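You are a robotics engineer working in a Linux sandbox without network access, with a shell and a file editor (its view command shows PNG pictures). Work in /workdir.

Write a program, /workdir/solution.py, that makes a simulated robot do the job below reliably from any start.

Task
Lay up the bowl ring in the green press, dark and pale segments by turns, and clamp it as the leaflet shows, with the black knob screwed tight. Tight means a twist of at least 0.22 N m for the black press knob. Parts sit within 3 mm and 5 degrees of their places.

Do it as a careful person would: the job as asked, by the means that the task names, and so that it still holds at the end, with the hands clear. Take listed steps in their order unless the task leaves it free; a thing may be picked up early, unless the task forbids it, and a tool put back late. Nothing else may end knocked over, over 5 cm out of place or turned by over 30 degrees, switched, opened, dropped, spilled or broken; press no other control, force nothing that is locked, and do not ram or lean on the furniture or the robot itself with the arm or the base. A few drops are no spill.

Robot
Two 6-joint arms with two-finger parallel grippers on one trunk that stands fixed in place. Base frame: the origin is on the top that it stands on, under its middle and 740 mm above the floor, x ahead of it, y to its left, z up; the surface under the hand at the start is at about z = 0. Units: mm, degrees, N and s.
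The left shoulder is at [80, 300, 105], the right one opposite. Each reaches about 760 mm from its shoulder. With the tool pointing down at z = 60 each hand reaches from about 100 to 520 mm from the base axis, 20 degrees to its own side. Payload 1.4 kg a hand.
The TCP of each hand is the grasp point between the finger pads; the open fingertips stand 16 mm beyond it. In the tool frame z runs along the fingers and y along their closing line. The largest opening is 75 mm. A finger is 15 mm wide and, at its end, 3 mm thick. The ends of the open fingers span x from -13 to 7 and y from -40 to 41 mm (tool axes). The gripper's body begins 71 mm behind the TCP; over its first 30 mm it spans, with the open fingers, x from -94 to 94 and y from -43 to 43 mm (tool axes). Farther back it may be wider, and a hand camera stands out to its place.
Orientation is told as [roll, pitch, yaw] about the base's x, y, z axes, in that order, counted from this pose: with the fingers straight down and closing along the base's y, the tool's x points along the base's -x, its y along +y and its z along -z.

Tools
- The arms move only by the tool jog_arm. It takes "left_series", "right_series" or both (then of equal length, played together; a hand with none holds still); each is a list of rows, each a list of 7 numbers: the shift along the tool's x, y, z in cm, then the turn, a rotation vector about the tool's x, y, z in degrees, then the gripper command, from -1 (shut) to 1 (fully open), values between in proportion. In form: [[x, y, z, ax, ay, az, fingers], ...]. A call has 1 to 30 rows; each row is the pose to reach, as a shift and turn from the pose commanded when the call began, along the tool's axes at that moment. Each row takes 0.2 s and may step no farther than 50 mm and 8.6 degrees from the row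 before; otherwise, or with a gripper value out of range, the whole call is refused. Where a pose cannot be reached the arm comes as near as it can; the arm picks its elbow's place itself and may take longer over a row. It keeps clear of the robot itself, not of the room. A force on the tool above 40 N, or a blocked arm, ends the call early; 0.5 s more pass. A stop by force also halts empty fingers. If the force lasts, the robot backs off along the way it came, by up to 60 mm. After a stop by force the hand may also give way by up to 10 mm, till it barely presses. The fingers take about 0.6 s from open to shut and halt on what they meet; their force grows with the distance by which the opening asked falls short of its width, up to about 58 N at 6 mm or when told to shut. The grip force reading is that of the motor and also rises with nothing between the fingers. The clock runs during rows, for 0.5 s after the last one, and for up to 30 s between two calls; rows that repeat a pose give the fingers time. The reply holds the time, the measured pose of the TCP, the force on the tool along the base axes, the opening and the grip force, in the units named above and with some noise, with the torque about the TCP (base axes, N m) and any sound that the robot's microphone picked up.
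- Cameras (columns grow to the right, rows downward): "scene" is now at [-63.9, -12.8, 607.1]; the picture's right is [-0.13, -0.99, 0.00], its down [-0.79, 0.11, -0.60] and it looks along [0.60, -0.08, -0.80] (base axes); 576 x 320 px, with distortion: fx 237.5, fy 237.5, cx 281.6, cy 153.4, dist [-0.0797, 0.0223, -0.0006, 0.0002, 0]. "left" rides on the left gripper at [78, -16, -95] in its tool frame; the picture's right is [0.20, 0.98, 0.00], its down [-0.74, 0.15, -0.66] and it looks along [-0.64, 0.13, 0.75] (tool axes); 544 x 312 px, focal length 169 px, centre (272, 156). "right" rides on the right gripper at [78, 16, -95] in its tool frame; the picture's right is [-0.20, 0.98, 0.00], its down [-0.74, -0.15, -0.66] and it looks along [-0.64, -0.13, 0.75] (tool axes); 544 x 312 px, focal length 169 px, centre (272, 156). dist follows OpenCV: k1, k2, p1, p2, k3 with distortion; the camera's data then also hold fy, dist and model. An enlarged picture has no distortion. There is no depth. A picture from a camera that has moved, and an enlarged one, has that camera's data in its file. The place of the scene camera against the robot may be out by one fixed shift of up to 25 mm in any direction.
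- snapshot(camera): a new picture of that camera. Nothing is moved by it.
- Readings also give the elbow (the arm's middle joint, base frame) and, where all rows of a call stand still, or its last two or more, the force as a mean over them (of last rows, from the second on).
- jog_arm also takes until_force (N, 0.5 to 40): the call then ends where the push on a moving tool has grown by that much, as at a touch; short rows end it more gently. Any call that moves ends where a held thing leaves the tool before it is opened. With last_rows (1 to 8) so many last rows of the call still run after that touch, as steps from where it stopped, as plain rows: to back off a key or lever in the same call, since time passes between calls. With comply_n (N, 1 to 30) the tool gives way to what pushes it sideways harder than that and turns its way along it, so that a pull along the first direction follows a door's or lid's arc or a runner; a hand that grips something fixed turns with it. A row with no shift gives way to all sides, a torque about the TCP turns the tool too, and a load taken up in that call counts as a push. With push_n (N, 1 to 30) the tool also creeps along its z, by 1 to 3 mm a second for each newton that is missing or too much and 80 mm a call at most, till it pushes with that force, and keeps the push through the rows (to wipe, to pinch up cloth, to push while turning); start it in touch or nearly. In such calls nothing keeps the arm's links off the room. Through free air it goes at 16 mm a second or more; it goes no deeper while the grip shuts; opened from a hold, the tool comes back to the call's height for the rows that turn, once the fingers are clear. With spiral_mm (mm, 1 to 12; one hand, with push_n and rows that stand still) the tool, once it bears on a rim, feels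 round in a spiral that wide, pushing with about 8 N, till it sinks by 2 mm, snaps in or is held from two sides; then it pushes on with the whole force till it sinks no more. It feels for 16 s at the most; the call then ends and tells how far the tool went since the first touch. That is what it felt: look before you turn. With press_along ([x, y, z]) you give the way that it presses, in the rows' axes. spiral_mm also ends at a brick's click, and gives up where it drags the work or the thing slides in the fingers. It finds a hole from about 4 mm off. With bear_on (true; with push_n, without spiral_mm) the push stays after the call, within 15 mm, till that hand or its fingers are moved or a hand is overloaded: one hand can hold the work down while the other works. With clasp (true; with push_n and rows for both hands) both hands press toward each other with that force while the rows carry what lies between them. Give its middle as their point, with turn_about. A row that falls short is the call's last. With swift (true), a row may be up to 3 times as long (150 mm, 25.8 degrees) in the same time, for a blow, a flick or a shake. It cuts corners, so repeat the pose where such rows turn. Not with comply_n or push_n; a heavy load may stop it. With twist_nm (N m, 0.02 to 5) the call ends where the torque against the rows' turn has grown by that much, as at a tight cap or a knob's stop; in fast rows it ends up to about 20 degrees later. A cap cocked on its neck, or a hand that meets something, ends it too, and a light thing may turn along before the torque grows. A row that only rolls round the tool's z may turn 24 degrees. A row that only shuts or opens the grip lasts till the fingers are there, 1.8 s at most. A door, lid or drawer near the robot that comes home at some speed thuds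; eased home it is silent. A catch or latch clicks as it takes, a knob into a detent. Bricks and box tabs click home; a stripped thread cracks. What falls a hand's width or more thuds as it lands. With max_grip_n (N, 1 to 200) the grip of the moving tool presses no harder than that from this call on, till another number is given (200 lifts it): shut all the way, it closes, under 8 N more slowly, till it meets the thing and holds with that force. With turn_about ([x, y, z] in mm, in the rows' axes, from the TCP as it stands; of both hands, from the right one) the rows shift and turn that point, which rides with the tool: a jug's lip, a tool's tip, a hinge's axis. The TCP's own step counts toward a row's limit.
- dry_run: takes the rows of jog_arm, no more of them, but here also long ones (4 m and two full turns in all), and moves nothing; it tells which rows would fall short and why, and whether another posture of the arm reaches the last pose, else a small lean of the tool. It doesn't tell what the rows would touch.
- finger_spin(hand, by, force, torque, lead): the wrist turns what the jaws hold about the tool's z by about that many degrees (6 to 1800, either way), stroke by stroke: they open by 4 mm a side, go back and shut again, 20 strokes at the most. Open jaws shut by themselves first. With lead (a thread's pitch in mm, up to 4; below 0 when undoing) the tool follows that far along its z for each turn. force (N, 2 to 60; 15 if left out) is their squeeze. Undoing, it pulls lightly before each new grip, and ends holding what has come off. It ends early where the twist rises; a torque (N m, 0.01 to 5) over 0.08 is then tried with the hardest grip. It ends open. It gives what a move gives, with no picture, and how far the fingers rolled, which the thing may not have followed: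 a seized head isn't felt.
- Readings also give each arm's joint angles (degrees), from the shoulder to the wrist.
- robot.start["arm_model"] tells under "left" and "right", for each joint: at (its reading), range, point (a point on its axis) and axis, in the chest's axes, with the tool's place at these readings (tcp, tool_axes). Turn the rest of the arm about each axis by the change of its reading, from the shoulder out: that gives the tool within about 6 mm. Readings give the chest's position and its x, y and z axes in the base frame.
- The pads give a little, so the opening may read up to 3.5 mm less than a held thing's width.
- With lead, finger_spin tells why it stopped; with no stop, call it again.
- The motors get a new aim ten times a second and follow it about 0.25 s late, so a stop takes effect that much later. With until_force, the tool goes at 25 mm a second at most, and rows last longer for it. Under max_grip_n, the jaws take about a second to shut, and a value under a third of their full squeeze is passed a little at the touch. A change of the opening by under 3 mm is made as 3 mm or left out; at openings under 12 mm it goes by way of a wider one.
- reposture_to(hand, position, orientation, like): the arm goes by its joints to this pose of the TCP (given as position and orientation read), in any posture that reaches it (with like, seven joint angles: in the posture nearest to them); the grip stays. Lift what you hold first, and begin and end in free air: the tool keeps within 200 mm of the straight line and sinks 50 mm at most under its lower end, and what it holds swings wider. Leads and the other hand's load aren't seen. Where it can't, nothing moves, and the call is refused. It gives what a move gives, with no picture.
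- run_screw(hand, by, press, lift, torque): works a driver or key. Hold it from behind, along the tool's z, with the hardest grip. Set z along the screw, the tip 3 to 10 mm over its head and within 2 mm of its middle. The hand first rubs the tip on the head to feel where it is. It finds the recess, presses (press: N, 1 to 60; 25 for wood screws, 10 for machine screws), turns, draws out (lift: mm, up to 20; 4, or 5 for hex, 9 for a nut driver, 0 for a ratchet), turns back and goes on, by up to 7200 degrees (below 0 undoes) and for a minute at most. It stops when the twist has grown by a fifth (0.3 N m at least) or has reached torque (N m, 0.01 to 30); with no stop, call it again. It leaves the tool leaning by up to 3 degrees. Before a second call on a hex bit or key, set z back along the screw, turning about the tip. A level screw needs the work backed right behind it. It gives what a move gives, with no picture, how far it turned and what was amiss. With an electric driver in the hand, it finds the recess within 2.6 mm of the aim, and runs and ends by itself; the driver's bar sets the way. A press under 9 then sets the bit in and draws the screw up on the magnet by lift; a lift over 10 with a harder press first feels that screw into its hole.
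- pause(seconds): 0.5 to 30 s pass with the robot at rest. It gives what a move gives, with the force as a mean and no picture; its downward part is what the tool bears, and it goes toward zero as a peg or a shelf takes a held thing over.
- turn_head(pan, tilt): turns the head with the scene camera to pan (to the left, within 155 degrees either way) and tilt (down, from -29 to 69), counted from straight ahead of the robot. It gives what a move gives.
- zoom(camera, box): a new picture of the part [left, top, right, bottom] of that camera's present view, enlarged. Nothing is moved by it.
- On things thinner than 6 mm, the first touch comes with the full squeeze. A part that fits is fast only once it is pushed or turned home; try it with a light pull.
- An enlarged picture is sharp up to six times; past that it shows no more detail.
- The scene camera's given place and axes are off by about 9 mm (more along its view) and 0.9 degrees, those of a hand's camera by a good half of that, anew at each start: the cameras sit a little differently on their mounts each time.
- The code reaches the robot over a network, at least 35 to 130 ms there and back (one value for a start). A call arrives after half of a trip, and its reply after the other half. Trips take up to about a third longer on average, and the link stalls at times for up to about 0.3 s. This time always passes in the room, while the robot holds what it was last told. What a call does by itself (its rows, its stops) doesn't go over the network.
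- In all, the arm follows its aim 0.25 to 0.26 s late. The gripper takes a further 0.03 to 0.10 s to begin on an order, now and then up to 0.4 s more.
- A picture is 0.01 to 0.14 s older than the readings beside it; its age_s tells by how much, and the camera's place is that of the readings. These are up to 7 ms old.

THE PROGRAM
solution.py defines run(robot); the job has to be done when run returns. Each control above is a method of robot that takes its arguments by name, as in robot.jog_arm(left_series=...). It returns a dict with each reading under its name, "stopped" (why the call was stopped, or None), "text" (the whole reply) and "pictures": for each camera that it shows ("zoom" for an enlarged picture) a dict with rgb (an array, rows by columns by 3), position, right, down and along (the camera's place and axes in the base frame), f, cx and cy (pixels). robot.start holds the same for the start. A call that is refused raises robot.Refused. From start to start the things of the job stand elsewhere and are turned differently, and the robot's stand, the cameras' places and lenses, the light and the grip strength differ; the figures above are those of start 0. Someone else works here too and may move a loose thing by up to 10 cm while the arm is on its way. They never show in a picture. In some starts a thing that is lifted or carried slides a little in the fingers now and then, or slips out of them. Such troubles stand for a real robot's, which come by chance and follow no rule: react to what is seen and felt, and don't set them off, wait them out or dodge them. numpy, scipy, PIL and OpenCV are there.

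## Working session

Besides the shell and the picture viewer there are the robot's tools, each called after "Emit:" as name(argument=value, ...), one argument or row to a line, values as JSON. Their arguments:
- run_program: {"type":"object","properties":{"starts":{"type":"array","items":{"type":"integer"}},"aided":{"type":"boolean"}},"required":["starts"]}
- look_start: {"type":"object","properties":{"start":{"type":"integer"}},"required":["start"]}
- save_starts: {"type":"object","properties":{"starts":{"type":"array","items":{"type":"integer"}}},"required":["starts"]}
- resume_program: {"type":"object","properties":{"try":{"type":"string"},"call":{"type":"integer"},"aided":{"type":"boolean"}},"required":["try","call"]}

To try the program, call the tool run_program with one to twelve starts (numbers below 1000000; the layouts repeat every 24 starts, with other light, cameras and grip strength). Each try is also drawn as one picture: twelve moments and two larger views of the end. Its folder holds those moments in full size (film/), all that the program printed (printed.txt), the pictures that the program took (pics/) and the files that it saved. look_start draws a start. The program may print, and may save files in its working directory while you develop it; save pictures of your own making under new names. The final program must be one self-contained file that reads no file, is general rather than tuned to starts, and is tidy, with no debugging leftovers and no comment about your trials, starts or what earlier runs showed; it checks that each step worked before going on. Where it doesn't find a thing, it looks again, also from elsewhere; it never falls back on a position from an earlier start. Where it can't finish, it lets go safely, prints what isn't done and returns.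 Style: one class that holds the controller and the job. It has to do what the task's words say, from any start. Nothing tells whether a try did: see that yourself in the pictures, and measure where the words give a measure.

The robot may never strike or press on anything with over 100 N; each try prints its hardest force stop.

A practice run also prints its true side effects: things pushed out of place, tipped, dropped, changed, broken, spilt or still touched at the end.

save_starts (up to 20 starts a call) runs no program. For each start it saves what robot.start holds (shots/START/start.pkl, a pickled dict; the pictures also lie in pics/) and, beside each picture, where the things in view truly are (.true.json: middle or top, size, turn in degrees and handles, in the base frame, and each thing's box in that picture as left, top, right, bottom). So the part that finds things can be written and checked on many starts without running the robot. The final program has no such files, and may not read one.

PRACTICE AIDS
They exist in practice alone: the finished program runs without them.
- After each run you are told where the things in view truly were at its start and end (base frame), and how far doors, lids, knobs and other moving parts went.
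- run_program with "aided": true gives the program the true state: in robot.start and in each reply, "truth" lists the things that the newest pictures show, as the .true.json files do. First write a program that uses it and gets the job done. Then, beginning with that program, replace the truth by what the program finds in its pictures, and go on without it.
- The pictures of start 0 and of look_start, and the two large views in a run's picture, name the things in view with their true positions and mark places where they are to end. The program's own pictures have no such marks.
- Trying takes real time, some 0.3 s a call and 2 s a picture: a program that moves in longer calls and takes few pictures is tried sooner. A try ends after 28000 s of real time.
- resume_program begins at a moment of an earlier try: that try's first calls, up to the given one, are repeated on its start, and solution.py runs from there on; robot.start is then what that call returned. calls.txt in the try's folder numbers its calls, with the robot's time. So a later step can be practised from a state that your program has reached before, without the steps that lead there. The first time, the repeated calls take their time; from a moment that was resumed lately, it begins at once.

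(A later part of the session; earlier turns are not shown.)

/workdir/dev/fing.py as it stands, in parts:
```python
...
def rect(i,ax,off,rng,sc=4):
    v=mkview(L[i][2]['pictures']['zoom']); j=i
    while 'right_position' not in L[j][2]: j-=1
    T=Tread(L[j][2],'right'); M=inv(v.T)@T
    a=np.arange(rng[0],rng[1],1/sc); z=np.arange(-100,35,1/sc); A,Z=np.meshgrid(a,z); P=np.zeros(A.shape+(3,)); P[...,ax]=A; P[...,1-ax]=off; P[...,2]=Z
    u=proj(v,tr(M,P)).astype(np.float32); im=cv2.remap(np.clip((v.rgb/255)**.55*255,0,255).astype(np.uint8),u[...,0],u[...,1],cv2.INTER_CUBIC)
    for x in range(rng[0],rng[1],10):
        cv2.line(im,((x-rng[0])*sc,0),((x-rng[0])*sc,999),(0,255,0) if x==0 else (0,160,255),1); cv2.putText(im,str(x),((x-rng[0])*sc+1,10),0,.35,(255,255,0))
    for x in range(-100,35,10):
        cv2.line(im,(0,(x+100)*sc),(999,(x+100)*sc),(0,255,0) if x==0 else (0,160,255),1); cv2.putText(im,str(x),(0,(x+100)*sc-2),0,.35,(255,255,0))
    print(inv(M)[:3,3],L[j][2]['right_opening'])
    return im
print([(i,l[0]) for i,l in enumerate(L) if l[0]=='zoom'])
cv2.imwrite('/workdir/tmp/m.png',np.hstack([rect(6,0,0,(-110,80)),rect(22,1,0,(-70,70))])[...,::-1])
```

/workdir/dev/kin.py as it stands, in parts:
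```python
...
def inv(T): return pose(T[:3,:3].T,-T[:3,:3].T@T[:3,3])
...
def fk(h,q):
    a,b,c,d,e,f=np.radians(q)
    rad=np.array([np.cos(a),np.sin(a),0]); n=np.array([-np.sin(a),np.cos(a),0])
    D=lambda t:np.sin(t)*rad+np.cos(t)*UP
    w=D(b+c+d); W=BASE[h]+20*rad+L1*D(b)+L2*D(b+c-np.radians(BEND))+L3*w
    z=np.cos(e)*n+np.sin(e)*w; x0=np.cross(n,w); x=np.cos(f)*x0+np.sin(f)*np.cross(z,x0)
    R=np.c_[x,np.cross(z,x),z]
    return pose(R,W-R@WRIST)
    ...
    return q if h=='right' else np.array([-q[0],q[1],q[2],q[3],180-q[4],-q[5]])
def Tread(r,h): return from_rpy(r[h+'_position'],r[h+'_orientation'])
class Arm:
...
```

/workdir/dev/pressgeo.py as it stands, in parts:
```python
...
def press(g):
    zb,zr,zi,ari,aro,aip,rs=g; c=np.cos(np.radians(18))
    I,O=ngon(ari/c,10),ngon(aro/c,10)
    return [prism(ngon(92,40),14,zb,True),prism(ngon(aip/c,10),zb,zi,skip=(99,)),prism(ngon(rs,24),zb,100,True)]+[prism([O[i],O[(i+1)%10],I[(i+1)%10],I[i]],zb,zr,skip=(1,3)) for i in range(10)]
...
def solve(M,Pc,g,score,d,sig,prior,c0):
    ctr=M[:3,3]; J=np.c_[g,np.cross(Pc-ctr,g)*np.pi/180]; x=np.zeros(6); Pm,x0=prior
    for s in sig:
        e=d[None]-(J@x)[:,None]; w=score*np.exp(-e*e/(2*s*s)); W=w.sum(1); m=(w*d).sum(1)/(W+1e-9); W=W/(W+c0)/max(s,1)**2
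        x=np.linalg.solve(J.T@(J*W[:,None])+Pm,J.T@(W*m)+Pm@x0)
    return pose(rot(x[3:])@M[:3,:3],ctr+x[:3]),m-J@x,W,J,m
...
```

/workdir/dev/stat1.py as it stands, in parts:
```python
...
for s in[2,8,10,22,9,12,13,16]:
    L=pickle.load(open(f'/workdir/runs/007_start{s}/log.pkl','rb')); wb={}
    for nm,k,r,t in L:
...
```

```bash
mkdir -p /workdir/src; cd /workdir; cat > src/10_geo.py <<'E'
"""Lay up a ten-segment bowl ring in its press and clamp it with plate, collar and knob.

Units are mm, degrees, N and s. A pose is a 4 x 4 matrix. The world frame is the base frame as the
scene camera sees it, levelled on the work board; each arm is calibrated against it on the press.
"""
from types import SimpleNamespace as Record

import cv2
import numpy as np
from numpy.linalg import inv, norm, solve
from scipy.spatial import ConvexHull
from scipy.spatial.transform import Rotation

# ---------------------------------------------------------------------------------- rigid motions

X, Y, Z = np.eye(3)
DOWN = np.diag([-1.0, 1.0, -1.0])  # the tool's axes at roll = pitch = yaw = 0


def pose(axes=np.eye(3), at=(0, 0, 0)):
    axes, at = np.asarray(axes), np.asarray(at)
    T = np.zeros(np.broadcast_shapes(axes.shape[:-2], at.shape[:-1]) + (4, 4))
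    T[..., :3, :3], T[..., :3, 3], T[..., 3, 3] = axes, at, 1
    return T


def turn(vector):
    return pose(Rotation.from_rotvec(vector, degrees=True).as_matrix())


def shift(vector):
    return pose(at=vector)


def turn_vector(T):
    return Rotation.from_matrix(T[..., :3, :3]).as_rotvec(degrees=True)


def moved(T, points):
    return points @ np.swapaxes(T[..., :3, :3], -1, -2) + T[..., None, :3, 3]


def difference(A, B):
    """The shift and the turn, both along the world's axes, that lead from pose B to pose A."""
    return np.concatenate([A[..., :3, 3] - B[..., :3, 3], turn_vector(A @ inv(B))], -1)


def nudged(T, step):
    """Pose T after a shift and a turn about its own origin, as `difference` gives them."""
    return pose(turn(step[..., 3:])[..., :3, :3] @ T[..., :3, :3], T[..., :3, 3] + step[..., :3])


def tilt(direction):
    """The angle between a direction and the vertical."""
    return np.degrees(np.arccos(np.clip(direction[..., 2], -1, 1)))


def unit(vector):
    return vector / (norm(vector, axis=-1, keepdims=True) + 1e-12)


def ramp(value, zero, one):
    return np.clip((value - zero) / (one - zero), 0, 1)


# --------------------------------------------------------------------------------- arm kinematics

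SHOULDER = {'left': np.array([60, 300, 105.1]), 'right': np.array([60, -300, 105.1])}
UPPER_ARM, FOREARM, WRIST_LINK, FOREARM_BEND = 264.0, 252.25, 74.0, np.radians(13.76)
WRIST = np.array([-44, 0, -166.3])  # where the last two axes meet, in the tool frame
JOINT_RANGE = np.array([[-100, 100], [-60, 110], [20, 170], [-86, 86.5], [10, 170], [-116, 116]])


def forward(side, joints):
    """The tool's pose at the given joint angles (those of the left arm count as on the right)."""
    a, b, c, d, e, f = np.radians(np.moveaxis(joints, -1, 0))[..., None]
    out, across = np.cos(a) * X + np.sin(a) * Y, np.cos(a) * Y - np.sin(a) * X
    upper, fore, link = (np.sin(t) * out + np.cos(t) * Z for t in (b, b + c - FOREARM_BEND, b + c + d))
    z = np.cos(e) * across + np.sin(e) * link
    x = np.cross(across, link)
    x = np.cos(f) * x + np.sin(f) * np.cross(z, x)
    axes = np.stack([x, np.cross(z, x), z], -1)
    wrist = SHOULDER[side] + 20 * out + UPPER_ARM * upper + FOREARM * fore + WRIST_LINK * link
    return pose(axes, wrist - axes @ WRIST)


def inverse(side, T):
    """The joint angles that give a pose of the tool; NaN where it is too far away."""
    def dot(u, v):
        return (u * v).sum(-1, keepdims=True)

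    x, z = T[..., :3, 0], T[..., :3, 2]
    wrist = T[..., :3, 3] + T[..., :3, :3] @ WRIST - SHOULDER[side]
    a = np.arctan2(wrist[..., 1:2], wrist[..., :1])
    out, across = np.cos(a) * X + np.sin(a) * Y, np.cos(a) * Y - np.sin(a) * X
    pitch = np.arctan2(dot(z, out), z[..., 2:]) % (2 * np.pi)
    link = np.sin(pitch) * out + np.cos(pitch) * Z
    x0 = np.cross(across, link)
    reach, height = dot(wrist - WRIST_LINK * link, out) - 20, (wrist - WRIST_LINK * link)[..., 2:]
    cosine = (reach ** 2 + height ** 2 - UPPER_ARM ** 2 - FOREARM ** 2) / (2 * UPPER_ARM * FOREARM)
    c = np.arccos(np.where(abs(cosine) < 1, cosine, np.nan))
    b = np.arctan2(reach, height) - np.arctan2(FOREARM * np.sin(c), UPPER_ARM + FOREARM * cosine)
    c = c + FOREARM_BEND
    e = np.arccos(np.clip(dot(z, across), -1, 1))
    f = np.arctan2(dot(x, np.cross(z, x0)), dot(x, x0))
    return np.degrees(np.concatenate([a, b, c, pitch - b - c, e, f], -1))


def leeway(joints):
    """How far the joint nearest to the end of its range is from it; negative if out of reach."""
    room = np.minimum(joints - JOINT_RANGE[:, 0], JOINT_RANGE[:, 1] - joints).min(-1)
    return np.nan_to_num(room, nan=-99)


def jacobian(function, at, step=0.01):
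    """How the pose(s) that a function returns change with each of its parameters."""
    here = function(at)
    return np.stack([difference(function(at + d), here) / step for d in np.eye(len(at)) * step], -1)


E
cat > src/20_solids.py <<'E'
# ------------------------------------------------------------------------------------ the things

BOARD_SIZE, BOARD_TOP = np.array([340, 700]), 14.0
PRESS_RADIUS, PRESS_FLOOR, RIM_HEIGHT, STEP_HEIGHT = 92.0, 27.5, 5.0, 3.0
STUD_RADIUS, STUD_TOP = 4.0, 100.0
RING_RADIUS = 64.0  # from the stud to the middle of a seated segment
HOLE_RADIUS, HUB_RADIUS = 4.4, 17.0


def polygon(radius, count, phase=0.0):
    angles = np.radians(phase + np.arange(count) * 360 / count)
    return radius * np.c_[np.cos(angles), np.sin(angles)]


def prism(outline, bottom, top):
    return np.vstack([np.c_[outline, np.full(len(outline), z)] for z in (bottom, top)])


def cylinder(radius, bottom, top, chamfer=0.0, count=24):
    rings = [prism(polygon(radius, count), bottom + chamfer, top - chamfer)]
    return np.vstack(rings + [prism(polygon(radius - chamfer, count), bottom, top)] * bool(chamfer))


def make_solid(pieces, gap, holes=(), keep=None):
    """A solid made of convex pieces, with points along its edges and the faces that meet there.

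    `holes` are (height, way it faces) of the mouths of its bore; `keep` selects among the edges.
    """
    hulls, edges = [], []
    for number, corners in enumerate(pieces):
        hull = ConvexHull(corners)
        hulls.append(np.unique(hull.equations.round(5), axis=0))
        normals = hull.equations[:, :3]
        for face, k in np.ndindex(hull.neighbors.shape):
            other = hull.neighbors[face, k]
            if other > face and normals[face] @ normals[other] < 0.9999:
                a, b = corners[np.delete(hull.simplices[face], k)]
                count = max(1, round(norm(b - a) / gap))
                edges += [[*(a + (b - a) * (i + 0.5) / count), *unit(b - a), *normals[face], *normals[other], number]
                          for i in range(count)]
    for height, way in holes:
        edges += [[*(HOLE_RADIUS * out), height, -out[1], out[0], 0, 0, 0, way, 0, 0, way, -1]
                  for out in polygon(1, 32)]
    points, along, face_a, face_b, piece = np.split(np.array(edges), [3, 6, 9, 12], axis=1)
    piece = piece[:, 0]
    use = np.ones(len(points), bool) if keep is None else keep(points, along)
    for number, planes in enumerate(hulls):
        use &= (piece == number) | (piece < 0) | (outside(planes, points) > -0.2)
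    sharp = ((face_a * face_b).sum(1) < 0.9) | (piece < 0)
    return Record(pieces=pieces, hulls=hulls, points=points[use], along=along[use], face_a=face_a[use],
                  face_b=face_b[use], piece=piece[use], sharp=sharp[use], radius=norm(points, axis=1).max())


def outside(planes, points):
    """How far points lie outside a convex piece (a lower bound; negative inside)."""
    return (points @ planes[:, :3].T + planes[:, 3]).max(-1)


def make_press():
    def decagon(apothem):
        return polygon(apothem / np.cos(np.radians(18)), 10, 18)

    def distinct(points, along):
        radius = norm(points[:, :2], axis=1)
        round_the_stud = abs((unit(points[:, :2]) * along[:, :2]).sum(1)) < 0.5
        return (radius < 10) | round_the_stud & (abs(along[:, 2]) < 0.5) & (points[:, 2] > BOARD_TOP + 1)

    inner, outer = decagon(75.7), decagon(83.0)
    rim = [prism([inner[i - 1], inner[i], outer[i], outer[i - 1]], PRESS_FLOOR, PRESS_FLOOR + RIM_HEIGHT)
           for i in range(10)]
    return make_solid([cylinder(PRESS_RADIUS, BOARD_TOP, PRESS_FLOOR, count=40),
                       prism(decagon(52.3), PRESS_FLOOR, PRESS_FLOOR + STEP_HEIGHT),
                       cylinder(STUD_RADIUS, PRESS_FLOOR + STEP_HEIGHT, STUD_TOP)] + rim, 4, keep=distinct)


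def leanings(tilts, count):
    """Level, and each of the tilts toward so many sides."""
    return [np.eye(4)] + [turn(angle * np.r_[way, 0]) for angle in tilts for way in polygon(1, count)]


def spins(span, step):
    return [turn(angle * Z) for angle in np.arange(0, span, step)]


BOARD = make_solid([prism(BOARD_SIZE / 2 * [[1, 1], [-1, 1], [-1, -1], [1, -1]], 0, BOARD_TOP)], 8,
                   keep=lambda points, along: points[:, 2] > BOARD_TOP - 0.1)
PRESS = make_press()

# A segment's x points out of the ring and its y along it. `rests` are the ways a part can lie on
# a level top, `guesses` the attitudes that a picture is searched for.
SEGMENT = make_solid([prism([[11, -24], [11, 24], [-11, 16.85], [-11, -16.85]], -11, 11)], 2)
SEGMENT.rests = [np.eye(4), turn(90 * Y), turn(-90 * Y), turn(90 * X) @ turn(-18 * Z)]
SEGMENT.guesses = np.array([lean @ spin @ rest for lean in leanings([27], 6) for rest in SEGMENT.rests[:3]
                            for spin in spins(360 if rest[2, 2] > 0.5 else 180, 15)]
                           + [spin @ SEGMENT.rests[3] for spin in spins(360, 15)])
COLLAR = make_solid([cylinder(13, -5, 5, 0.8)], 2, holes=[(5, 1), (-5, -1)])
COLLAR.guesses = np.array(leanings([22, 45, 67, 90], 16))
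KNOB = make_solid([cylinder(16, -3, 11, 1), cylinder(11, -11, -3, 0.5)]
                  + [cylinder(6, -3, 11, 1, 20) + np.r_[at, 0] for at in polygon(16, 6)], 3,
                  holes=[(11, 1), (-11, -1)])
KNOB.guesses = np.array([lean @ spin for lean in leanings([25, 48, 70, 90, 120, 150], 12) + [turn(180 * X)]
                         for spin in spins(60, 20)])
PLATE = make_solid([cylinder(78, -12, -4), cylinder(HUB_RADIUS, -4, 12, 0.8, 32)], 3, holes=[(12, 1)])
PLATE.guesses = np.eye(4)[None]
SOLIDS = {'dark': SEGMENT, 'pale': SEGMENT, 'plate': PLATE, 'collar': COLLAR, 'knob': KNOB}

# A finger in the tool frame, with its pad at y = 0: (z, x from, x to, thickness) from the tip back.
FINGER_SECTIONS = np.array([[16, -5.5, 6.5, 2], [-20, -37, 6.5, 6], [-45, -62, 7, 15], [-66, -95, 8, 23]])
FINGER = make_solid([np.array([[x, y, z] for z, x0, x1, thick in FINGER_SECTIONS[i:i + 2]
                               for x in (x0, x1) for y in (0, thick)]) for i in range(3)], 4)


def finger_poses(opening):
    """The two fingers in the tool frame; the second is the mirror image of the first."""
    return [mirror @ shift(opening / 2 * Y) for mirror in (np.eye(4), np.diag([1.0, -1, 1, 1]))]


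E
cat > src/30_vision.py <<'E'
# --------------------------------------------------------------------------------------- pictures

def chroma(rgb):
    """Per pixel: the log ratios of red to green and of green to blue."""
    level = np.log(cv2.GaussianBlur(rgb.astype(np.float32), (0, 0), 0.9) + 6)
    return level[..., :2] - level[..., 1:]


def white_point(rgb):
    """The chroma that bright grey surfaces have in this camera."""
    samples = chroma(rgb)[(rgb.mean(2) > 110) & (rgb.max(2) < 245)]
    white = np.zeros(2)
    for width in (0.15, 0.08, 0.05, 0.03, 0.03):
        near = samples[abs(samples - white).max(1) < width]
        white = np.median(near, 0) if len(near) else white
    return white


def camera_pose(picture):
    axes = np.c_[picture['right'], picture['down'], picture['along']]
    return pose(Rotation.from_matrix(axes).as_matrix(), picture['position'])


def make_view(picture, T, white):
    """A picture taken from pose T. `blockers` are the (solid, pose) known to stand in its way."""
    rgb = picture['rgb'].astype(np.float32)
    red, yellow = np.moveaxis(chroma(rgb) - white, -1, 0).astype(np.float32)
    return Record(T=T, f=picture['f'], centre=np.array([picture['cx'], picture['cy']]) - 0.5,
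                  size=np.array(rgb.shape[1::-1]), red=red, yellow=yellow, tone=np.log(rgb + 25),
                  grey=cv2.GaussianBlur(rgb.mean(2), (0, 0), 0.9), blockers=[])


def colour_map(view, kind):
    """How much each pixel has the colour of that kind of thing, from 0 to 1."""
    red, yellow = view.red, view.yellow
    hue = np.degrees(np.arctan2(yellow, red))
    warm = ramp(red + yellow, 0.08, 0.18)
    if kind == 'dark':
        return ramp(red, 0.06, 0.16) * ramp(hue, 53, 45) * ramp(hue, -10, 5)
    if kind == 'pale':
        return warm * ramp(hue, 43, 51) * ramp(hue, 110, 100) * ramp(yellow, 0.65, 0.5) * ramp(view.grey, 40, 60)
    if kind == 'collar':
        return ramp(yellow, 0.15, 0.35) * ramp(hue, 48, 58) * ramp(hue, 135, 120)
    if kind == 'knob':
        return ramp(view.grey, 70, 45) * ramp(abs(red + yellow), 0.36, 0.22) * ramp(abs(yellow - red), 0.3, 0.2)
    if kind == 'press':
        return ramp(yellow, 0.0, 0.08) * ramp(red, -0.08, -0.2)
    if kind == 'board':
        return ramp(yellow, -0.02, -0.08) * ramp(red, -0.04, -0.12)
    return ramp(red + yellow, -0.36, -0.2) * ramp(red + yellow, 0.1, 0.03)  # the plate, over the board


def project(view, points):
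    seen = moved(inv(view.T), points)
    return seen[..., :2] / np.maximum(seen[..., 2:], 1) * view.f + view.centre


def point_at(view, pixels, height):
    """The points at a given height that show at the given pixels."""
    rays = (pixels - view.centre) / view.f @ view.T[:3, :2].T + view.T[:3, 2]
    return view.T[:3, 3] + rays * (height - view.T[2, 3]) / np.minimum(rays[..., 2:], -0.02)


def sample(image, pixels):
    pixels = pixels.astype(np.float32)
    return cv2.remap(image, pixels[..., 0], pixels[..., 1], cv2.INTER_LINEAR, borderMode=cv2.BORDER_REPLICATE)


def fill(image, outlines):
    for corners in outlines:
        cv2.fillConvexPoly(image, cv2.convexHull((corners * 8).astype(np.int32)), 1, shift=3)
    return image


def silhouette(view, things):
    """The pixels that the (solid, pose) cover."""
    return fill(np.zeros(view.size[::-1], np.uint8),
                [project(view, moved(T, corners)) for solid, T in things for corners in solid.pieces])


def hidden(planes, eye, points, swell):
    """Whether a convex piece, grown by `swell`, lies between the eye and each point."""
    start = planes[:, :3] @ eye + planes[:, 3] - swell
    slope = (points - eye) @ planes[:, :3].T
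    cross = -start / np.where(slope == 0, 1e-9, slope)
    return np.where(slope < 0, cross, 0).max(1) < np.where(slope < 0, 1, cross).min(1).clip(None, 1)


def visible_edges(view, solid, T):
    """The edge points of a solid that show: their indices, and which of them lie on its outline."""
    eye = moved(inv(T), view.T[None, :3, 3])[0]
    front_a = (solid.face_a * (eye - solid.points)).sum(1) > 0
    front_b = (solid.face_b * (eye - solid.points)).sum(1) > 0
    pixels = project(view, moved(T, solid.points))
    index = np.flatnonzero(((front_a ^ front_b) | front_a & front_b & solid.sharp)
                           & ((pixels > 3) & (pixels < view.size - 4)).all(1))
    for number, planes in enumerate(solid.hulls):
        index = index[~hidden(planes, eye, solid.points[index], -0.2) | (solid.piece[index] == number)]
    for other, place in view.blockers:
        local = inv(place)
        for planes in other.hulls:
            points = moved(local @ T, solid.points[index])
            index = index[~hidden(planes, moved(local, view.T[None, :3, 3])[0], points, 1.0 if other is FINGER else -0.3)]
    return index, (front_a ^ front_b)[index]


def edge_evidence(view, solid, T, offsets, colour):
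    """Look across each visible edge point, at the offsets in pixels, for a matching edge.

    With a colour map it is the outline of that colour that counts, else any sharp change of tone.
    Returns the strength at each offset, how each point moves with the pose, and the points' indices.
    """
    index, outline = visible_edges(view, solid, T)
    if colour is not None:
        index = index[outline]
    if len(index) < 8:
        return None
    points = moved(T, solid.points[index])
    pixels = project(view, points)
    along = unit(project(view, points + 0.01 * solid.along[index] @ T[:3, :3].T) - pixels)
    across = along[:, ::-1] * [1, -1]
    seen = moved(inv(view.T), points)
    gain = (np.c_[across, -(across * seen[:, :2]).sum(1) / seen[:, 2]] * view.f / seen[:, 2:]) @ view.T[:3, :3].T
    outward = np.sign((gain * ((solid.face_a + solid.face_b)[index] @ T[:3, :3].T)).sum(1, keepdims=True) + 1e-9)
    across, gain = across * outward, gain * outward
    line = pixels[:, None] + offsets[:, None] * across[:, None]
    profile = sum(sample(view.tone if colour is None else colour, line + s * along[:, None]) for s in (-1.2, 0, 1.2)) / 3
    slope = np.gradient(profile, offsets, axis=1)
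    if colour is None:
        strength = np.clip(norm(slope, axis=2) - 0.015, 0, None) ** 2
        strength /= strength.max(1, keepdims=True) + 0.05 ** 2
    else:
        strength = np.clip(-slope * 3, 0, None)
    return strength, np.c_[gain, np.radians(np.cross(points - T[:3, 3], gain))], index


def fit_pose(view, solid, guess, spread, searches, colour=None, axes=np.eye(3), start=None):
    """Move a solid from a guessed pose till its edges lie on those in the picture.

    `spread` is the uncertainty of the guess (shift and turn along `axes`), `searches` how many
    pixels each round looks to either side. The result has the pose, its information matrix and
    the share of the visible edges that was found.
    """
    frame = np.kron(np.eye(2), axes)
    prior = frame @ np.diag(1.0 / np.square(spread)) @ frame.T
    fit = Record(T=guess if start is None else start, information=prior, support=0.0, count=0)
    for search in searches:
        step = max(0.5, search / 16)
        offsets = np.arange(-search, search + 0.1, step)
        evidence = edge_evidence(view, solid, fit.T, offsets, colour)
        if evidence is None:
            return Record(T=fit.T, information=prior, support=0.0, count=0)
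        strength, J, fit.index = evidence
        pull, change = prior @ difference(guess, fit.T), np.zeros(6)
        for width in np.geomspace(search / 2, max(0.8, step * 1.2), 7):
            vote = strength * np.exp(-0.5 * ((offsets - (J @ change)[:, None]) / width) ** 2) * step
            total = vote.sum(1)
            weighted = J.T * total / (total + 0.35) / max(width, 1) ** 2
            fit.information = weighted @ J + prior
            change = solve(fit.information, weighted @ (vote @ offsets / (total + 1e-9)) + pull)
        fit.T, fit.count = nudged(fit.T, change), len(total)
        fit.found = np.minimum(total / 0.9, 1)
        fit.support = fit.found.mean()
    return fit


def overlap(view, solid, T, colour):
    """How well a solid covers a patch of its colour: 1 at best, less for gaps in it or spill round it."""
    free = view.free if hasattr(view, 'free') else 1
    inside = silhouette(view, [(solid, T)])
    width = int(3 * view.f / norm(T[:3, 3] - view.T[:3, 3])) + 1
    halo = (cv2.dilate(inside, np.ones((2 * width + 1,) * 2, np.uint8)) - inside) * free
    inside = inside * free
    return (colour * inside).sum() / (inside.sum() + (colour * halo).sum() + 1)


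def match_outlines(view, solid, near, colour):
    """The poses among a solid's guesses whose outline best covers a colour near a point, best first."""
    eye, scale = view.T[:3, 3], solid.radius / 17
    along = unit(near - eye)
    right = unit(np.cross(view.T[:3, 1], along))
    window = Record(T=pose(np.c_[right, np.cross(along, right), along], eye), f=norm(near - eye) / scale,
                    centre=np.array([19.5, 19.5]))
    grid = (np.stack(np.meshgrid(np.arange(64), np.arange(64)), -1) - 31.5) * scale @ window.T[:3, :2].T + near
    pixels = project(view, grid)
    known = sample(view.free.astype(np.float32), pixels) * ((pixels >= 0) & (pixels < view.size)).all(-1)
    patch = ((2 * sample(colour, pixels) - 1) * known).astype(np.float32)
    shifts = np.lib.stride_tricks.sliding_window_view(patch, (40, 40)).reshape(-1, 1600)
    poses = shift(near) @ solid.guesses
    corners = [project(window, moved(poses, piece)) for piece in solid.pieces]
    masks = np.array([fill(np.zeros((40, 40), np.uint8), outlines) for outlines in zip(*corners)])
    scores = masks.reshape(-1, 1600).astype(np.float32) @ shifts.T
    rows, columns = np.divmod(scores.argmax(1), 25)
    poses[:, :3, 3] += (np.c_[columns, rows] - 12) * scale @ window.T[:3, :2].T
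    order = np.argsort(-scores.max(1))
    return poses[order], scores.max(1)[order] / masks.sum((1, 2))[order]


E
cat > mk.sh <<'E'
#!/bin/sh
cat /workdir/src/*.py > /workdir/dev/job.py
E
chmod +x mk.sh; ./mk.sh; cd dev; time python3 -c "
import job as J
for n in 'BOARD PRESS SEGMENT COLLAR KNOB PLATE FINGER'.split():
    s=getattr(J,n); print(n,len(s.points),s.radius,len(getattr(s,'guesses',[])))
import numpy as np
q=np.array([[10,30,70,80,95,40.],[-20,40,60,50,80,-100]]); print(J.inverse('left',J.forward('left',q)))
import kin; print(abs(kin.fk('left',q[1])-J.forward('left',q[1])).max())
for r in J.SEGMENT.rests: print(np.sort(J.moved(r,J.SEGMENT.pieces[0])[:,2]).round(2))
"
```

```text
BOARD 260 389.24317591962995 0
PRESS 1276 100.07860613842657 0
SEGMENT 174 28.231188426986208 360
COLLAR 400 13.582361696003746 65
KNOB 1168 24.093469839753517 222
PLATE 792 78.7432540325924 1
FINGER 312 117.58191589034618 0
[[  10.   30.   70.   80.   95.   40.]
 [ -20.   40.   60.   50.   80. -100.]]
0.0
[-11. -11. -11. -11.  11.  11.  11.  11.]
[-11. -11. -11. -11.  11.  11.  11.  11.]
[-11. -11. -11. -11.  11.  11.  11.  11.]
[-26.22 -26.22 -12.63 -12.63  19.42  19.42  19.43  19.43]
real	0m1.493s
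user	0m0.937s
sys	0m0.213s
```

```bash
cd /workdir; cat >> src/30_vision.py <<'E'
def best_pose(view, kind, near, colour, tries=8):
    """The pose that best explains a part seen near a point, with its `merit` (2 at best)."""
    solid, best = SOLIDS[kind], Record(merit=0.0)
    poses, cover = match_outlines(view, solid, near, colour)
    level = np.flatnonzero(abs(poses[:, 2, :3]).max(1) > 0.999)
    mm = view.f / norm(near - view.T[:3, 3])
    for i in dict.fromkeys([*level[:3], *range(min(tries, len(poses)))]):
        if cover[i] < 0.1:
            continue
        spread = [8, 8, 5, 12, 12, 12]
        fit = fit_pose(view, solid, poses[i], spread, [max(3, 5 * mm), max(3, 2.5 * mm)], colour)
        fit = fit_pose(view, solid, poses[i], spread, [max(2.5, 1.5 * mm), 2.5], start=fit.T)
        fit.overlap = overlap(view, solid, fit.T, colour)
        fit.merit = fit.overlap + fit.support + 0.04 * (abs(fit.T[2, :3]).max() > 0.99)
        best = max(best, fit, key=lambda result: result.merit)
    return best


E
./mk.sh; cat > dev/dv.py <<'E'
"""dev drawing + dataset helpers"""
import sys,pickle,time; sys.path.insert(0,'/workdir/dev')
import numpy as np, cv2
import job as J
from job import *
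np.set_printoptions(precision=2,suppress=True,linewidth=200)
def rgb_of(v): return np.clip(np.exp(v.tone)-25+.01,0,255).astype(np.uint8)
def draw(v,solid,T,img=None,sc=1,col=(255,0,255)):
    if img is None: img=cv2.resize(rgb_of(v),None,fx=sc,fy=sc,interpolation=cv2.INTER_CUBIC)
    idx,_=visible_edges(v,solid,T)
    for x in (project(v,moved(T,solid.points[idx]))+.5)*sc-.5: cv2.circle(img,(int(round(x[0]*16)),int(round(x[1]*16))),10,col,-1,cv2.LINE_AA,4)
    return img
def crop(v,solid,T,size=200,text=''):
    c=project(v,T[None,:3,3])[0]; r=solid.radius*1.35*v.f/norm(T[:3,3]-v.T[:3,3]); k=size/2/r
    img=cv2.warpAffine(rgb_of(v),np.array([[k,0,size/2-k*c[0]],[0,k,size/2-k*c[1]]]),(size,size),flags=cv2.INTER_CUBIC)
    idx,_=visible_edges(v,solid,T)
    for x in (project(v,moved(T,solid.points[idx]))-c)*k+size/2: cv2.circle(img,(int(round(x[0]*16)),int(round(x[1]*16))),9,(255,0,255),-1,cv2.LINE_AA,4)
    cv2.putText(img,text,(2,11),0,.38,(0,0,0),3); cv2.putText(img,text,(2,11),0,.38,(255,255,0),1); return img
def sheet(ims,cols,fn='/workdir/tmp/m.png'):
    h=max(i.shape[0] for i in ims); w=max(i.shape[1] for i in ims)
    ims=[cv2.copyMakeBorder(i,0,h-i.shape[0],0,w-i.shape[1],0) for i in ims]; ims=list(ims)+[ims[0]*0]*(-len(ims)%cols)
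    cv2.imwrite(fn,np.vstack([np.hstack(ims[i:i+cols]) for i in range(0,len(ims),cols)])[...,::-1])
KIND={'walnut segment':'dark','maple segment':'pale','clear press plate':'plate','brass collar':'collar','black press knob':'knob'}
def data007(starts=(2,8,10,22,9,12,13,16)):
    for s in starts:
        L=pickle.load(open(f'/workdir/runs/007_start{s}/log.pkl','rb')); W={c:white_point(p['rgb']) for c,p in L[0][2]['pictures'].items()}; op={}
        for nm,k,r,t in L:
            for h in('left','right'):
                if h+'_opening' in r: op[h]=r[h+'_opening']
            if nm=='zoom':
                p=r['pictures']['zoom']; v=make_view(p,camera_pose(p),W[k['camera']]); v.cam=k['camera']; v.s=s; v.tag=t; v.truth=r.get('truth'); v.free=np.ones(v.size[::-1],np.uint8)
                if v.cam!='scene':
                    import kin
                    Xc=inv(kin.Tread(L[0][2],v.cam))@camera_pose(L[0][2]['pictures'][v.cam]); v.tool=v.T@inv(Xc)
                    v.blockers=[(FINGER,v.tool@f) for f in finger_poses(op[v.cam])]
                    v.free=1-cv2.dilate(silhouette(v,v.blockers),np.ones((31,31),np.uint8))
                yield v
E
cat > dev/t1.py <<'E'
from dv import *
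out={}; t0=time.time(); keep=[]
for v in data007():
    if v.cam=='scene' or not isinstance(v.tag,dict) or v.tag['name'] not in KIND: continue
    kind=KIND[v.tag['name']]
    if kind=='plate': continue
    col=colour_map(v,kind); m=((col>.5)*v.free).astype(np.uint8); m=cv2.morphologyEx(m,cv2.MORPH_OPEN,np.ones((5,5),np.uint8))
    n,lab,st,ce=cv2.connectedComponentsWithStats(m); c=np.array(v.tag['centre']); mm=v.f/norm(c-v.T[:3,3])
    P=[point_at(v,ce[i],c[2]) for i in range(1,n) if st[i,4]>120*mm*mm]
    P=[p for p in P if norm(p-c)<45]
    if not P: print('none',v.s,kind); continue
    p=min(P,key=lambda p:norm(p-c)); f=best_pose(v,kind,p,col)
    if not f.merit: print('nofit',v.s,kind); continue
    tl=tilt(f.T[:3,2]); tl=min(tl,180-tl) if kind!='knob' else tl; bad=abs(tl-min(v.tag['tilt'],180-v.tag['tilt']))>9
    out.setdefault(kind,[]).append((f.merit-bad*2,crop(v,SOLIDS[kind],f.T,160,f"{v.s} {f.overlap:.2f} {f.support:.2f} t{tl:.0f}/{v.tag['tilt']}"),bad))
    if f.merit>1.5 and v.f>450: keep.append((kind,v,f.T))
print(time.time()-t0)
ims=[]
for k,o in out.items():
    o.sort(key=lambda x:x[0]); print(k,len(o),sum(x[2] for x in o),np.percentile([x[0] for x in o],[5,25,50,75]))
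    ims+=[x[1] for x in o[:9]]+[o[-1][1]]
sheet(ims,10)
sel=[]
for k in SOLIDS: sel+=[x for x in keep if x[0]==k][::1 if k in('collar','knob') else 4][:16]
pickle.dump(sel,open('/workdir/tmp/sel.pkl','wb'))
E
cd dev; OMP_NUM_THREADS=1 python3 t1.py
```

```text
none 12 dark
none 13 collar
none 13 collar
none 13 collar
none 13 collar
none 16 dark
24.13878560066223
dark 38 0 [1.88 1.92 1.94 1.97]
pale 39 2 [1.39 1.78 1.89 1.94]
collar 28 2 [0.41 1.71 1.78 1.82]
knob 32 10 [-0.9  -0.67  1.42  1.51]
```

View /workdir/tmp/m.png

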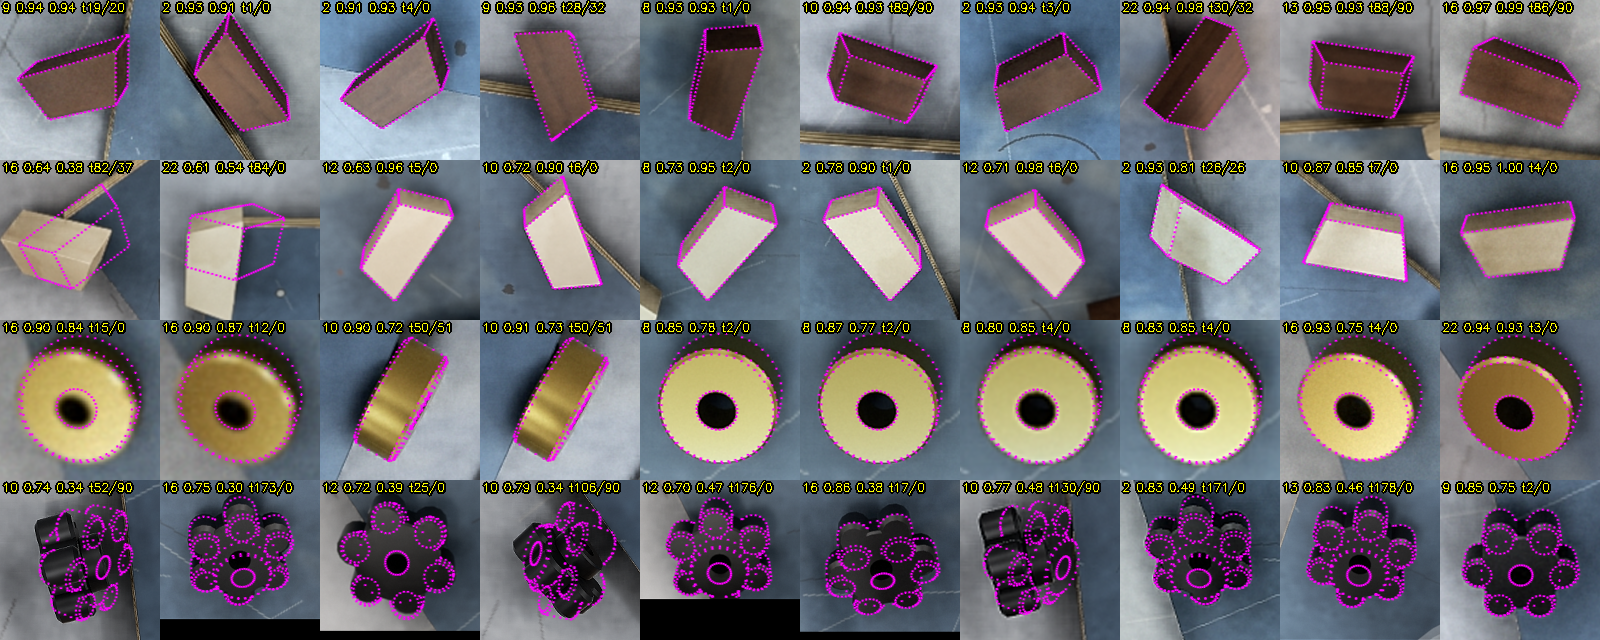

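```bash
cd /workdir; python3 - <<'E'
import re
s=open('src/20_solids.py').read()
s=s.replace("(outside(planes, points) > -0.2)","(outside(planes, points - 0.4 * unit(face_a + face_b)) > -0.1)")
open('src/20_solids.py','w').write(s)
E
./mk.sh; cat > dev/t2.py <<'E'
from dv import *
from scipy.optimize import minimize
sel=pickle.load(open('/workdir/tmp/sel.pkl','rb'))
def opt(kinds,make,x0,flt=lambda v,T:True,show=[]):
    S=[[v,T] for k,v,T in sel if k in kinds and flt(v,T)]; x=np.array(x0,float)
    def cost(s,refit):
        c=0
        for e in S:
            f=fit_pose(e[0],s,e[1],[8,8,8,12,12,12],[3] if not refit else [6,3,3])
            if refit: e[1]=f.T
            off=np.arange(-2,2.1,.5); st,_,_=edge_evidence(e[0],s,f.T,off,None); c+=(st*np.exp(-off**2/2/.7**2)).sum(1).mean()
        return c/len(S)
    for it in range(3):
        cost(make(x),True)
        for i in range(len(x)):
            d=np.array([-.5,-.25,0,.25,.5])*(1 if it<2 else .6); c=[cost(make(x+np.eye(len(x))[i]*k),False) for k in d]; p=np.polyfit(d,c,2)
            x[i]+=np.clip(-p[1]/2/p[0],d[0],d[-1]) if p[0]<0 else d[np.argmax(c)]
        print(kinds,len(S),x,max(c))
    show+=[crop(v,make(x),T,300) for v,T in S[:5]]; return show
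opt(('dark','pale'),lambda x:make_solid([prism([[x[0],-24],[x[0],24],[-x[0],x[1]],[-x[0],-x[1]]],-x[2],x[2])],2),[11,16.85,11])
opt(('collar',),lambda x:(setattr(J,'HOLE_RADIUS',x[0]),make_solid([cylinder(13,-x[2],x[2],x[1])],2,holes=[(x[2],1),(-x[2],-1)]))[1],[4.4,.8,5])
sh=opt(('knob',),lambda x:(setattr(J,'HOLE_RADIUS',x[0]),make_solid([cylinder(x[1],x[2],11,x[5]),cylinder(x[3],-11,x[2],.5)]+[cylinder(x[4],x[2],11,x[5],20)+np.r_[at,0] for at in polygon(22-x[4],6)],3,holes=[(11,1),(-11,-1)]))[1],[4.2,16,-3,11,6,1],lambda v,T:T[2,2]>-.2)
sheet(sh,5)
E
cd dev; export OMP_NUM_THREADS=1; python3 t1.py; time python3 t2.py
```

```text
none 12 dark
none 13 collar
none 13 collar
none 13 collar
none 13 collar
none 16 dark
23.033174514770508
dark 38 0 [1.88 1.92 1.94 1.97]
pale 39 2 [1.39 1.78 1.89 1.94]
collar 28 2 [0.41 1.71 1.78 1.82]
knob 32 10 [-0.85 -0.62  1.52  1.64]Traceback (most recent call last):
  File "/workdir/dev/t2.py", line 20, in <module>
    opt(('dark','pale'),lambda x:make_solid([prism([[x[0],-24],[x[0],24],[-x[0],x[1]],[-x[0],-x[1]]],-x[2],x[2])],2),[11,16.85,11])
    ~~~^^^^^^^^^^^^^^^^^^^^^^^^^^^^^^^^^^^^^^^^^^^^^^^^^^^^^^^^^^^^^^^^^^^^^^^^^^^^^^^^^^^^^^^^^^^^^^^^^^^^^^^^^^^^^^^^^^^^^^^^^^^^
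  File "/workdir/dev/t2.py", line 14, in opt
    cost(make(x),True)
    ~~~~^^^^^^^^^^^^^^
  File "/workdir/dev/t2.py", line 12, in cost
    return c/len(S)
           ~^~~~~~~
ZeroDivisionError: division by zero

real	0m0.929s
user	0m0.726s
sys	0m0.105s
```

View /workdir/tmp/m.png

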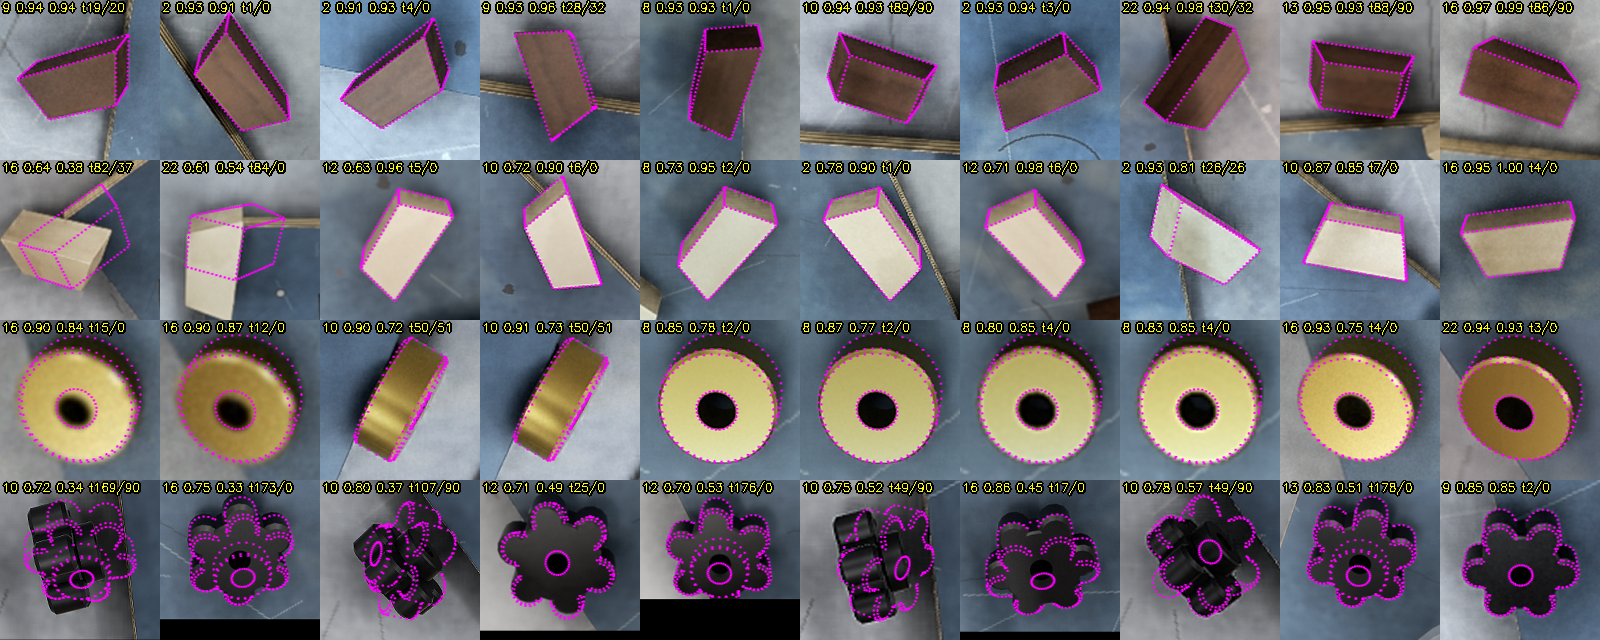

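```bash
cd /workdir; python3 - <<'E'
s=open('src/30_vision.py').read()
s=s.replace('''def colour_map(view, kind):
    """How much each pixel has the colour of that kind of thing, from 0 to 1."""''','''def colour_map(view, kind, black=58):
    """How much each pixel has the colour of that kind of thing, from 0 to 1."""''')
s=s.replace("ramp(view.grey, 70, 45) *","ramp(view.grey, 1.2 * black, 0.8 * black) *")
s=s[:s.index('def best_pose')]+'''def best_pose(view, kind, near, tries=8):
    """The pose that best explains a part seen near a point, with its `merit` (2 at best)."""
    solid, best = SOLIDS[kind], Record(merit=0.0)
    mm, spread = view.f / norm(near - view.T[:3, 3]), [8, 8, 5, 12, 12, 12]
    for black in (34, 58, 95) if kind == 'knob' else (0,):  # shadow and glare both pass for the knob's grey
        colour = colour_map(view, kind, black)
        poses, cover = match_outlines(view, solid, near, colour)
        level = np.flatnonzero(abs(poses[:, 2, :3]).max(1) > 0.999)
        upright = np.flatnonzero(poses[:, 2, 2] > 0.999)
        for i in dict.fromkeys([upright[0], *level[:3], *range(min(tries, len(poses)))]):
            if cover[i] < 0.1:
                continue
            fit = fit_pose(view, solid, poses[i], spread, [max(3, 5 * mm), max(3, 2.5 * mm)], colour)
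            fit = fit_pose(view, solid, poses[i], spread, [max(2.5, 1.5 * mm), 2.5], start=fit.T)
            fit.overlap = overlap(view, solid, fit.T, colour)
            fit.merit = fit.overlap + fit.support + 0.04 * (abs(fit.T[2, :3]).max() > 0.99)
            best = max(best, fit, key=lambda result: result.merit)
    return best


'''
s=s.replace("tone=np.log(rgb + 25)","tone=np.log(rgb + 15)")
open('src/30_vision.py','w').write(s)
s=open('dev/dv.py').read().replace("-25+.01","-15+.01"); open('dev/dv.py','w').write(s)
s=open('dev/t1.py').read().replace("best_pose(v,kind,p,col)","best_pose(v,kind,p)").replace("v.f>450","(v.f>450 or kind in('dark','pale'))")
s=s.replace("P=[point_at(v,ce[i],c[2]) for i in range(1,n) if st[i,4]>120*mm*mm]","dt=cv2.distanceTransform(m,cv2.DIST_L2,3); P=[point_at(v,np.argwhere((lab==i)&(dt>.6*dt[lab==i].max())).mean(0)[::-1],c[2]) for i in range(1,n) if st[i,4]>120*mm*mm]")
open('dev/t1.py','w').write(s)
E
./mk.sh; cd dev; export OMP_NUM_THREADS=1; python3 t1.py; cp ../tmp/m.png ../tmp/m1.png; time python3 t2.py; cd ..; python3 -c "
import cv2,numpy as np
a=cv2.imread('tmp/m1.png')[480:]; b=cv2.imread('tmp/m.png'); cv2.imwrite('tmp/m.png',np.vstack([a[:,:1500],b]))"
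```

```text
none 12 dark
none 13 collar
none 13 collar
none 13 collar
none 13 collar
none 16 dark
32.110687494277954
dark 38 0 [1.88 1.92 1.95 1.97]
pale 39 0 [1.71 1.86 1.9  1.95]
collar 28 2 [0.41 1.7  1.78 1.81]
knob 32 4 [-0.63  1.53  1.63  1.7 ]
('dark', 'pale') 20 [10.9  17.02 10.88] 1.9172752018459132
('dark', 'pale') 20 [10.9  16.96 10.89] 1.9191341158791382
('dark', 'pale') 20 [10.9  17.08 10.91] 1.9185589183790726
('collar',) 14 [3.9  0.72 4.96] 1.7152801371986321
('collar',) 14 [4.04 0.67 4.96] 1.7639581831493476
('collar',) 14 [4.07 0.74 4.97] 1.7825819058808643
('knob',) 11 [ 4.26 16.16 -3.12 11.19  6.21  1.49] 1.5503144830588063
('knob',) 11 [ 4.23 16.66 -3.18 11.13  6.71  1.52] 1.6732752453867157
('knob',) 11 [ 4.25 16.57 -3.14 11.1   6.5   1.51] 1.7340913187294111
real	0m16.757s
user	0m16.517s
sys	0m0.174s
```

View /workdir/tmp/m.png

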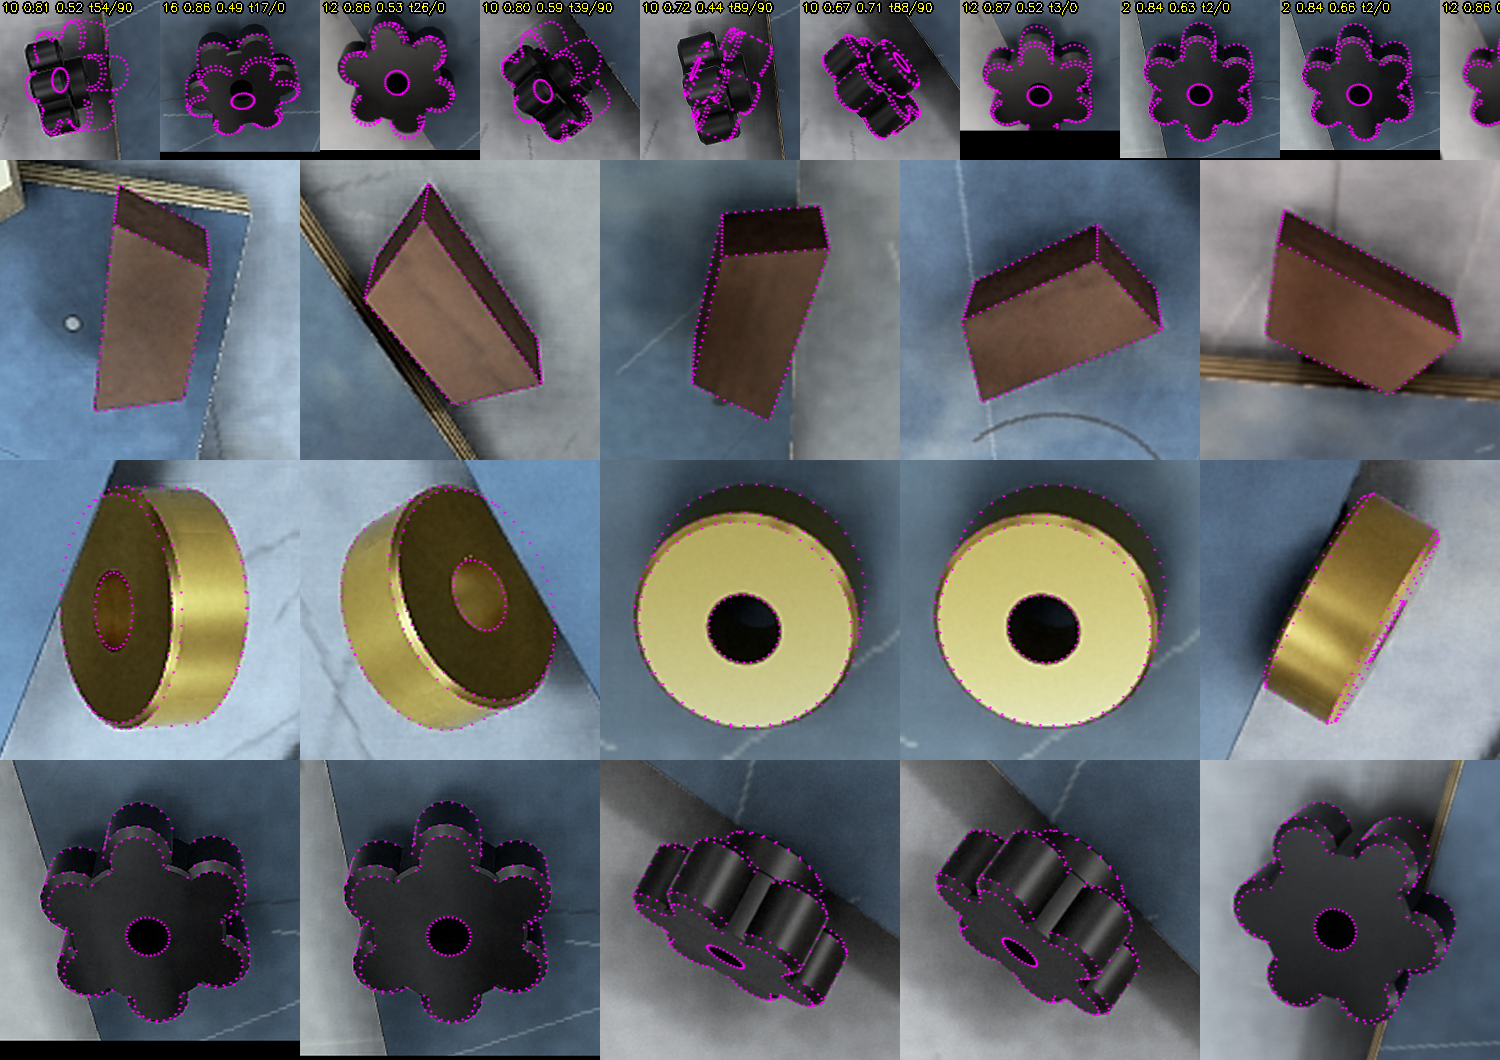

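```bash
cd /workdir; python3 - <<'E'
s=open('src/20_solids.py').read()
s=s.replace("HOLE_RADIUS, HUB_RADIUS = 4.4, 17.0","HOLE_RADIUS, HUB_RADIUS = 4.2, 17.0")
s=s.replace("[[11, -24], [11, 24], [-11, 16.85], [-11, -16.85]]","[[11, -24.2], [11, 24.2], [-11, 17.1], [-11, -17.1]]")
s=s.replace("cylinder(13, -5, 5, 0.8)","cylinder(13, -5, 5, 0.7)")
s=s.replace("cylinder(16, -3, 11, 1), cyl","cylinder(16.5, -3, 11, 1.2), cyl").replace("[cylinder(6, -3, 11, 1, 20) + np.r_[at, 0] for at in polygon(16, 6)]","[cylinder(6.5, -3, 11, 1.5, 18) + np.r_[at, 0] for at in polygon(15.5, 6)]")
open('src/20_solids.py','w').write(s)
E
./mk.sh; cd dev; cat > t3.py <<'E'
from dv import *
ims=[]
for v in data007((10,16,12)):
    if v.cam!='scene' and isinstance(v.tag,dict) and 'knob' in v.tag['name'] and v.f<450:
        c=np.array(v.tag['centre']); m=(colour_map(v,'knob',40)>.5)*v.free; p=np.median(np.argwhere(m),0)[::-1]; k=250/(90*v.f/norm(c-v.T[:3,3]))
        w=lambda a:cv2.warpAffine(a,np.array([[k,0,125-k*p[0]],[0,k,125-k*p[1]]]),(250,250))
        ims.append(np.vstack([w(((rgb_of(v)/255)**.5*255).astype(np.uint8)),cv2.applyColorMap(w(np.clip(v.grey*2.5,0,255).astype(np.uint8)),cv2.COLORMAP_TURBO)[...,::-1]]))
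sheet(ims,6)
E
python3 t3.py
```

```text
(no output)
```

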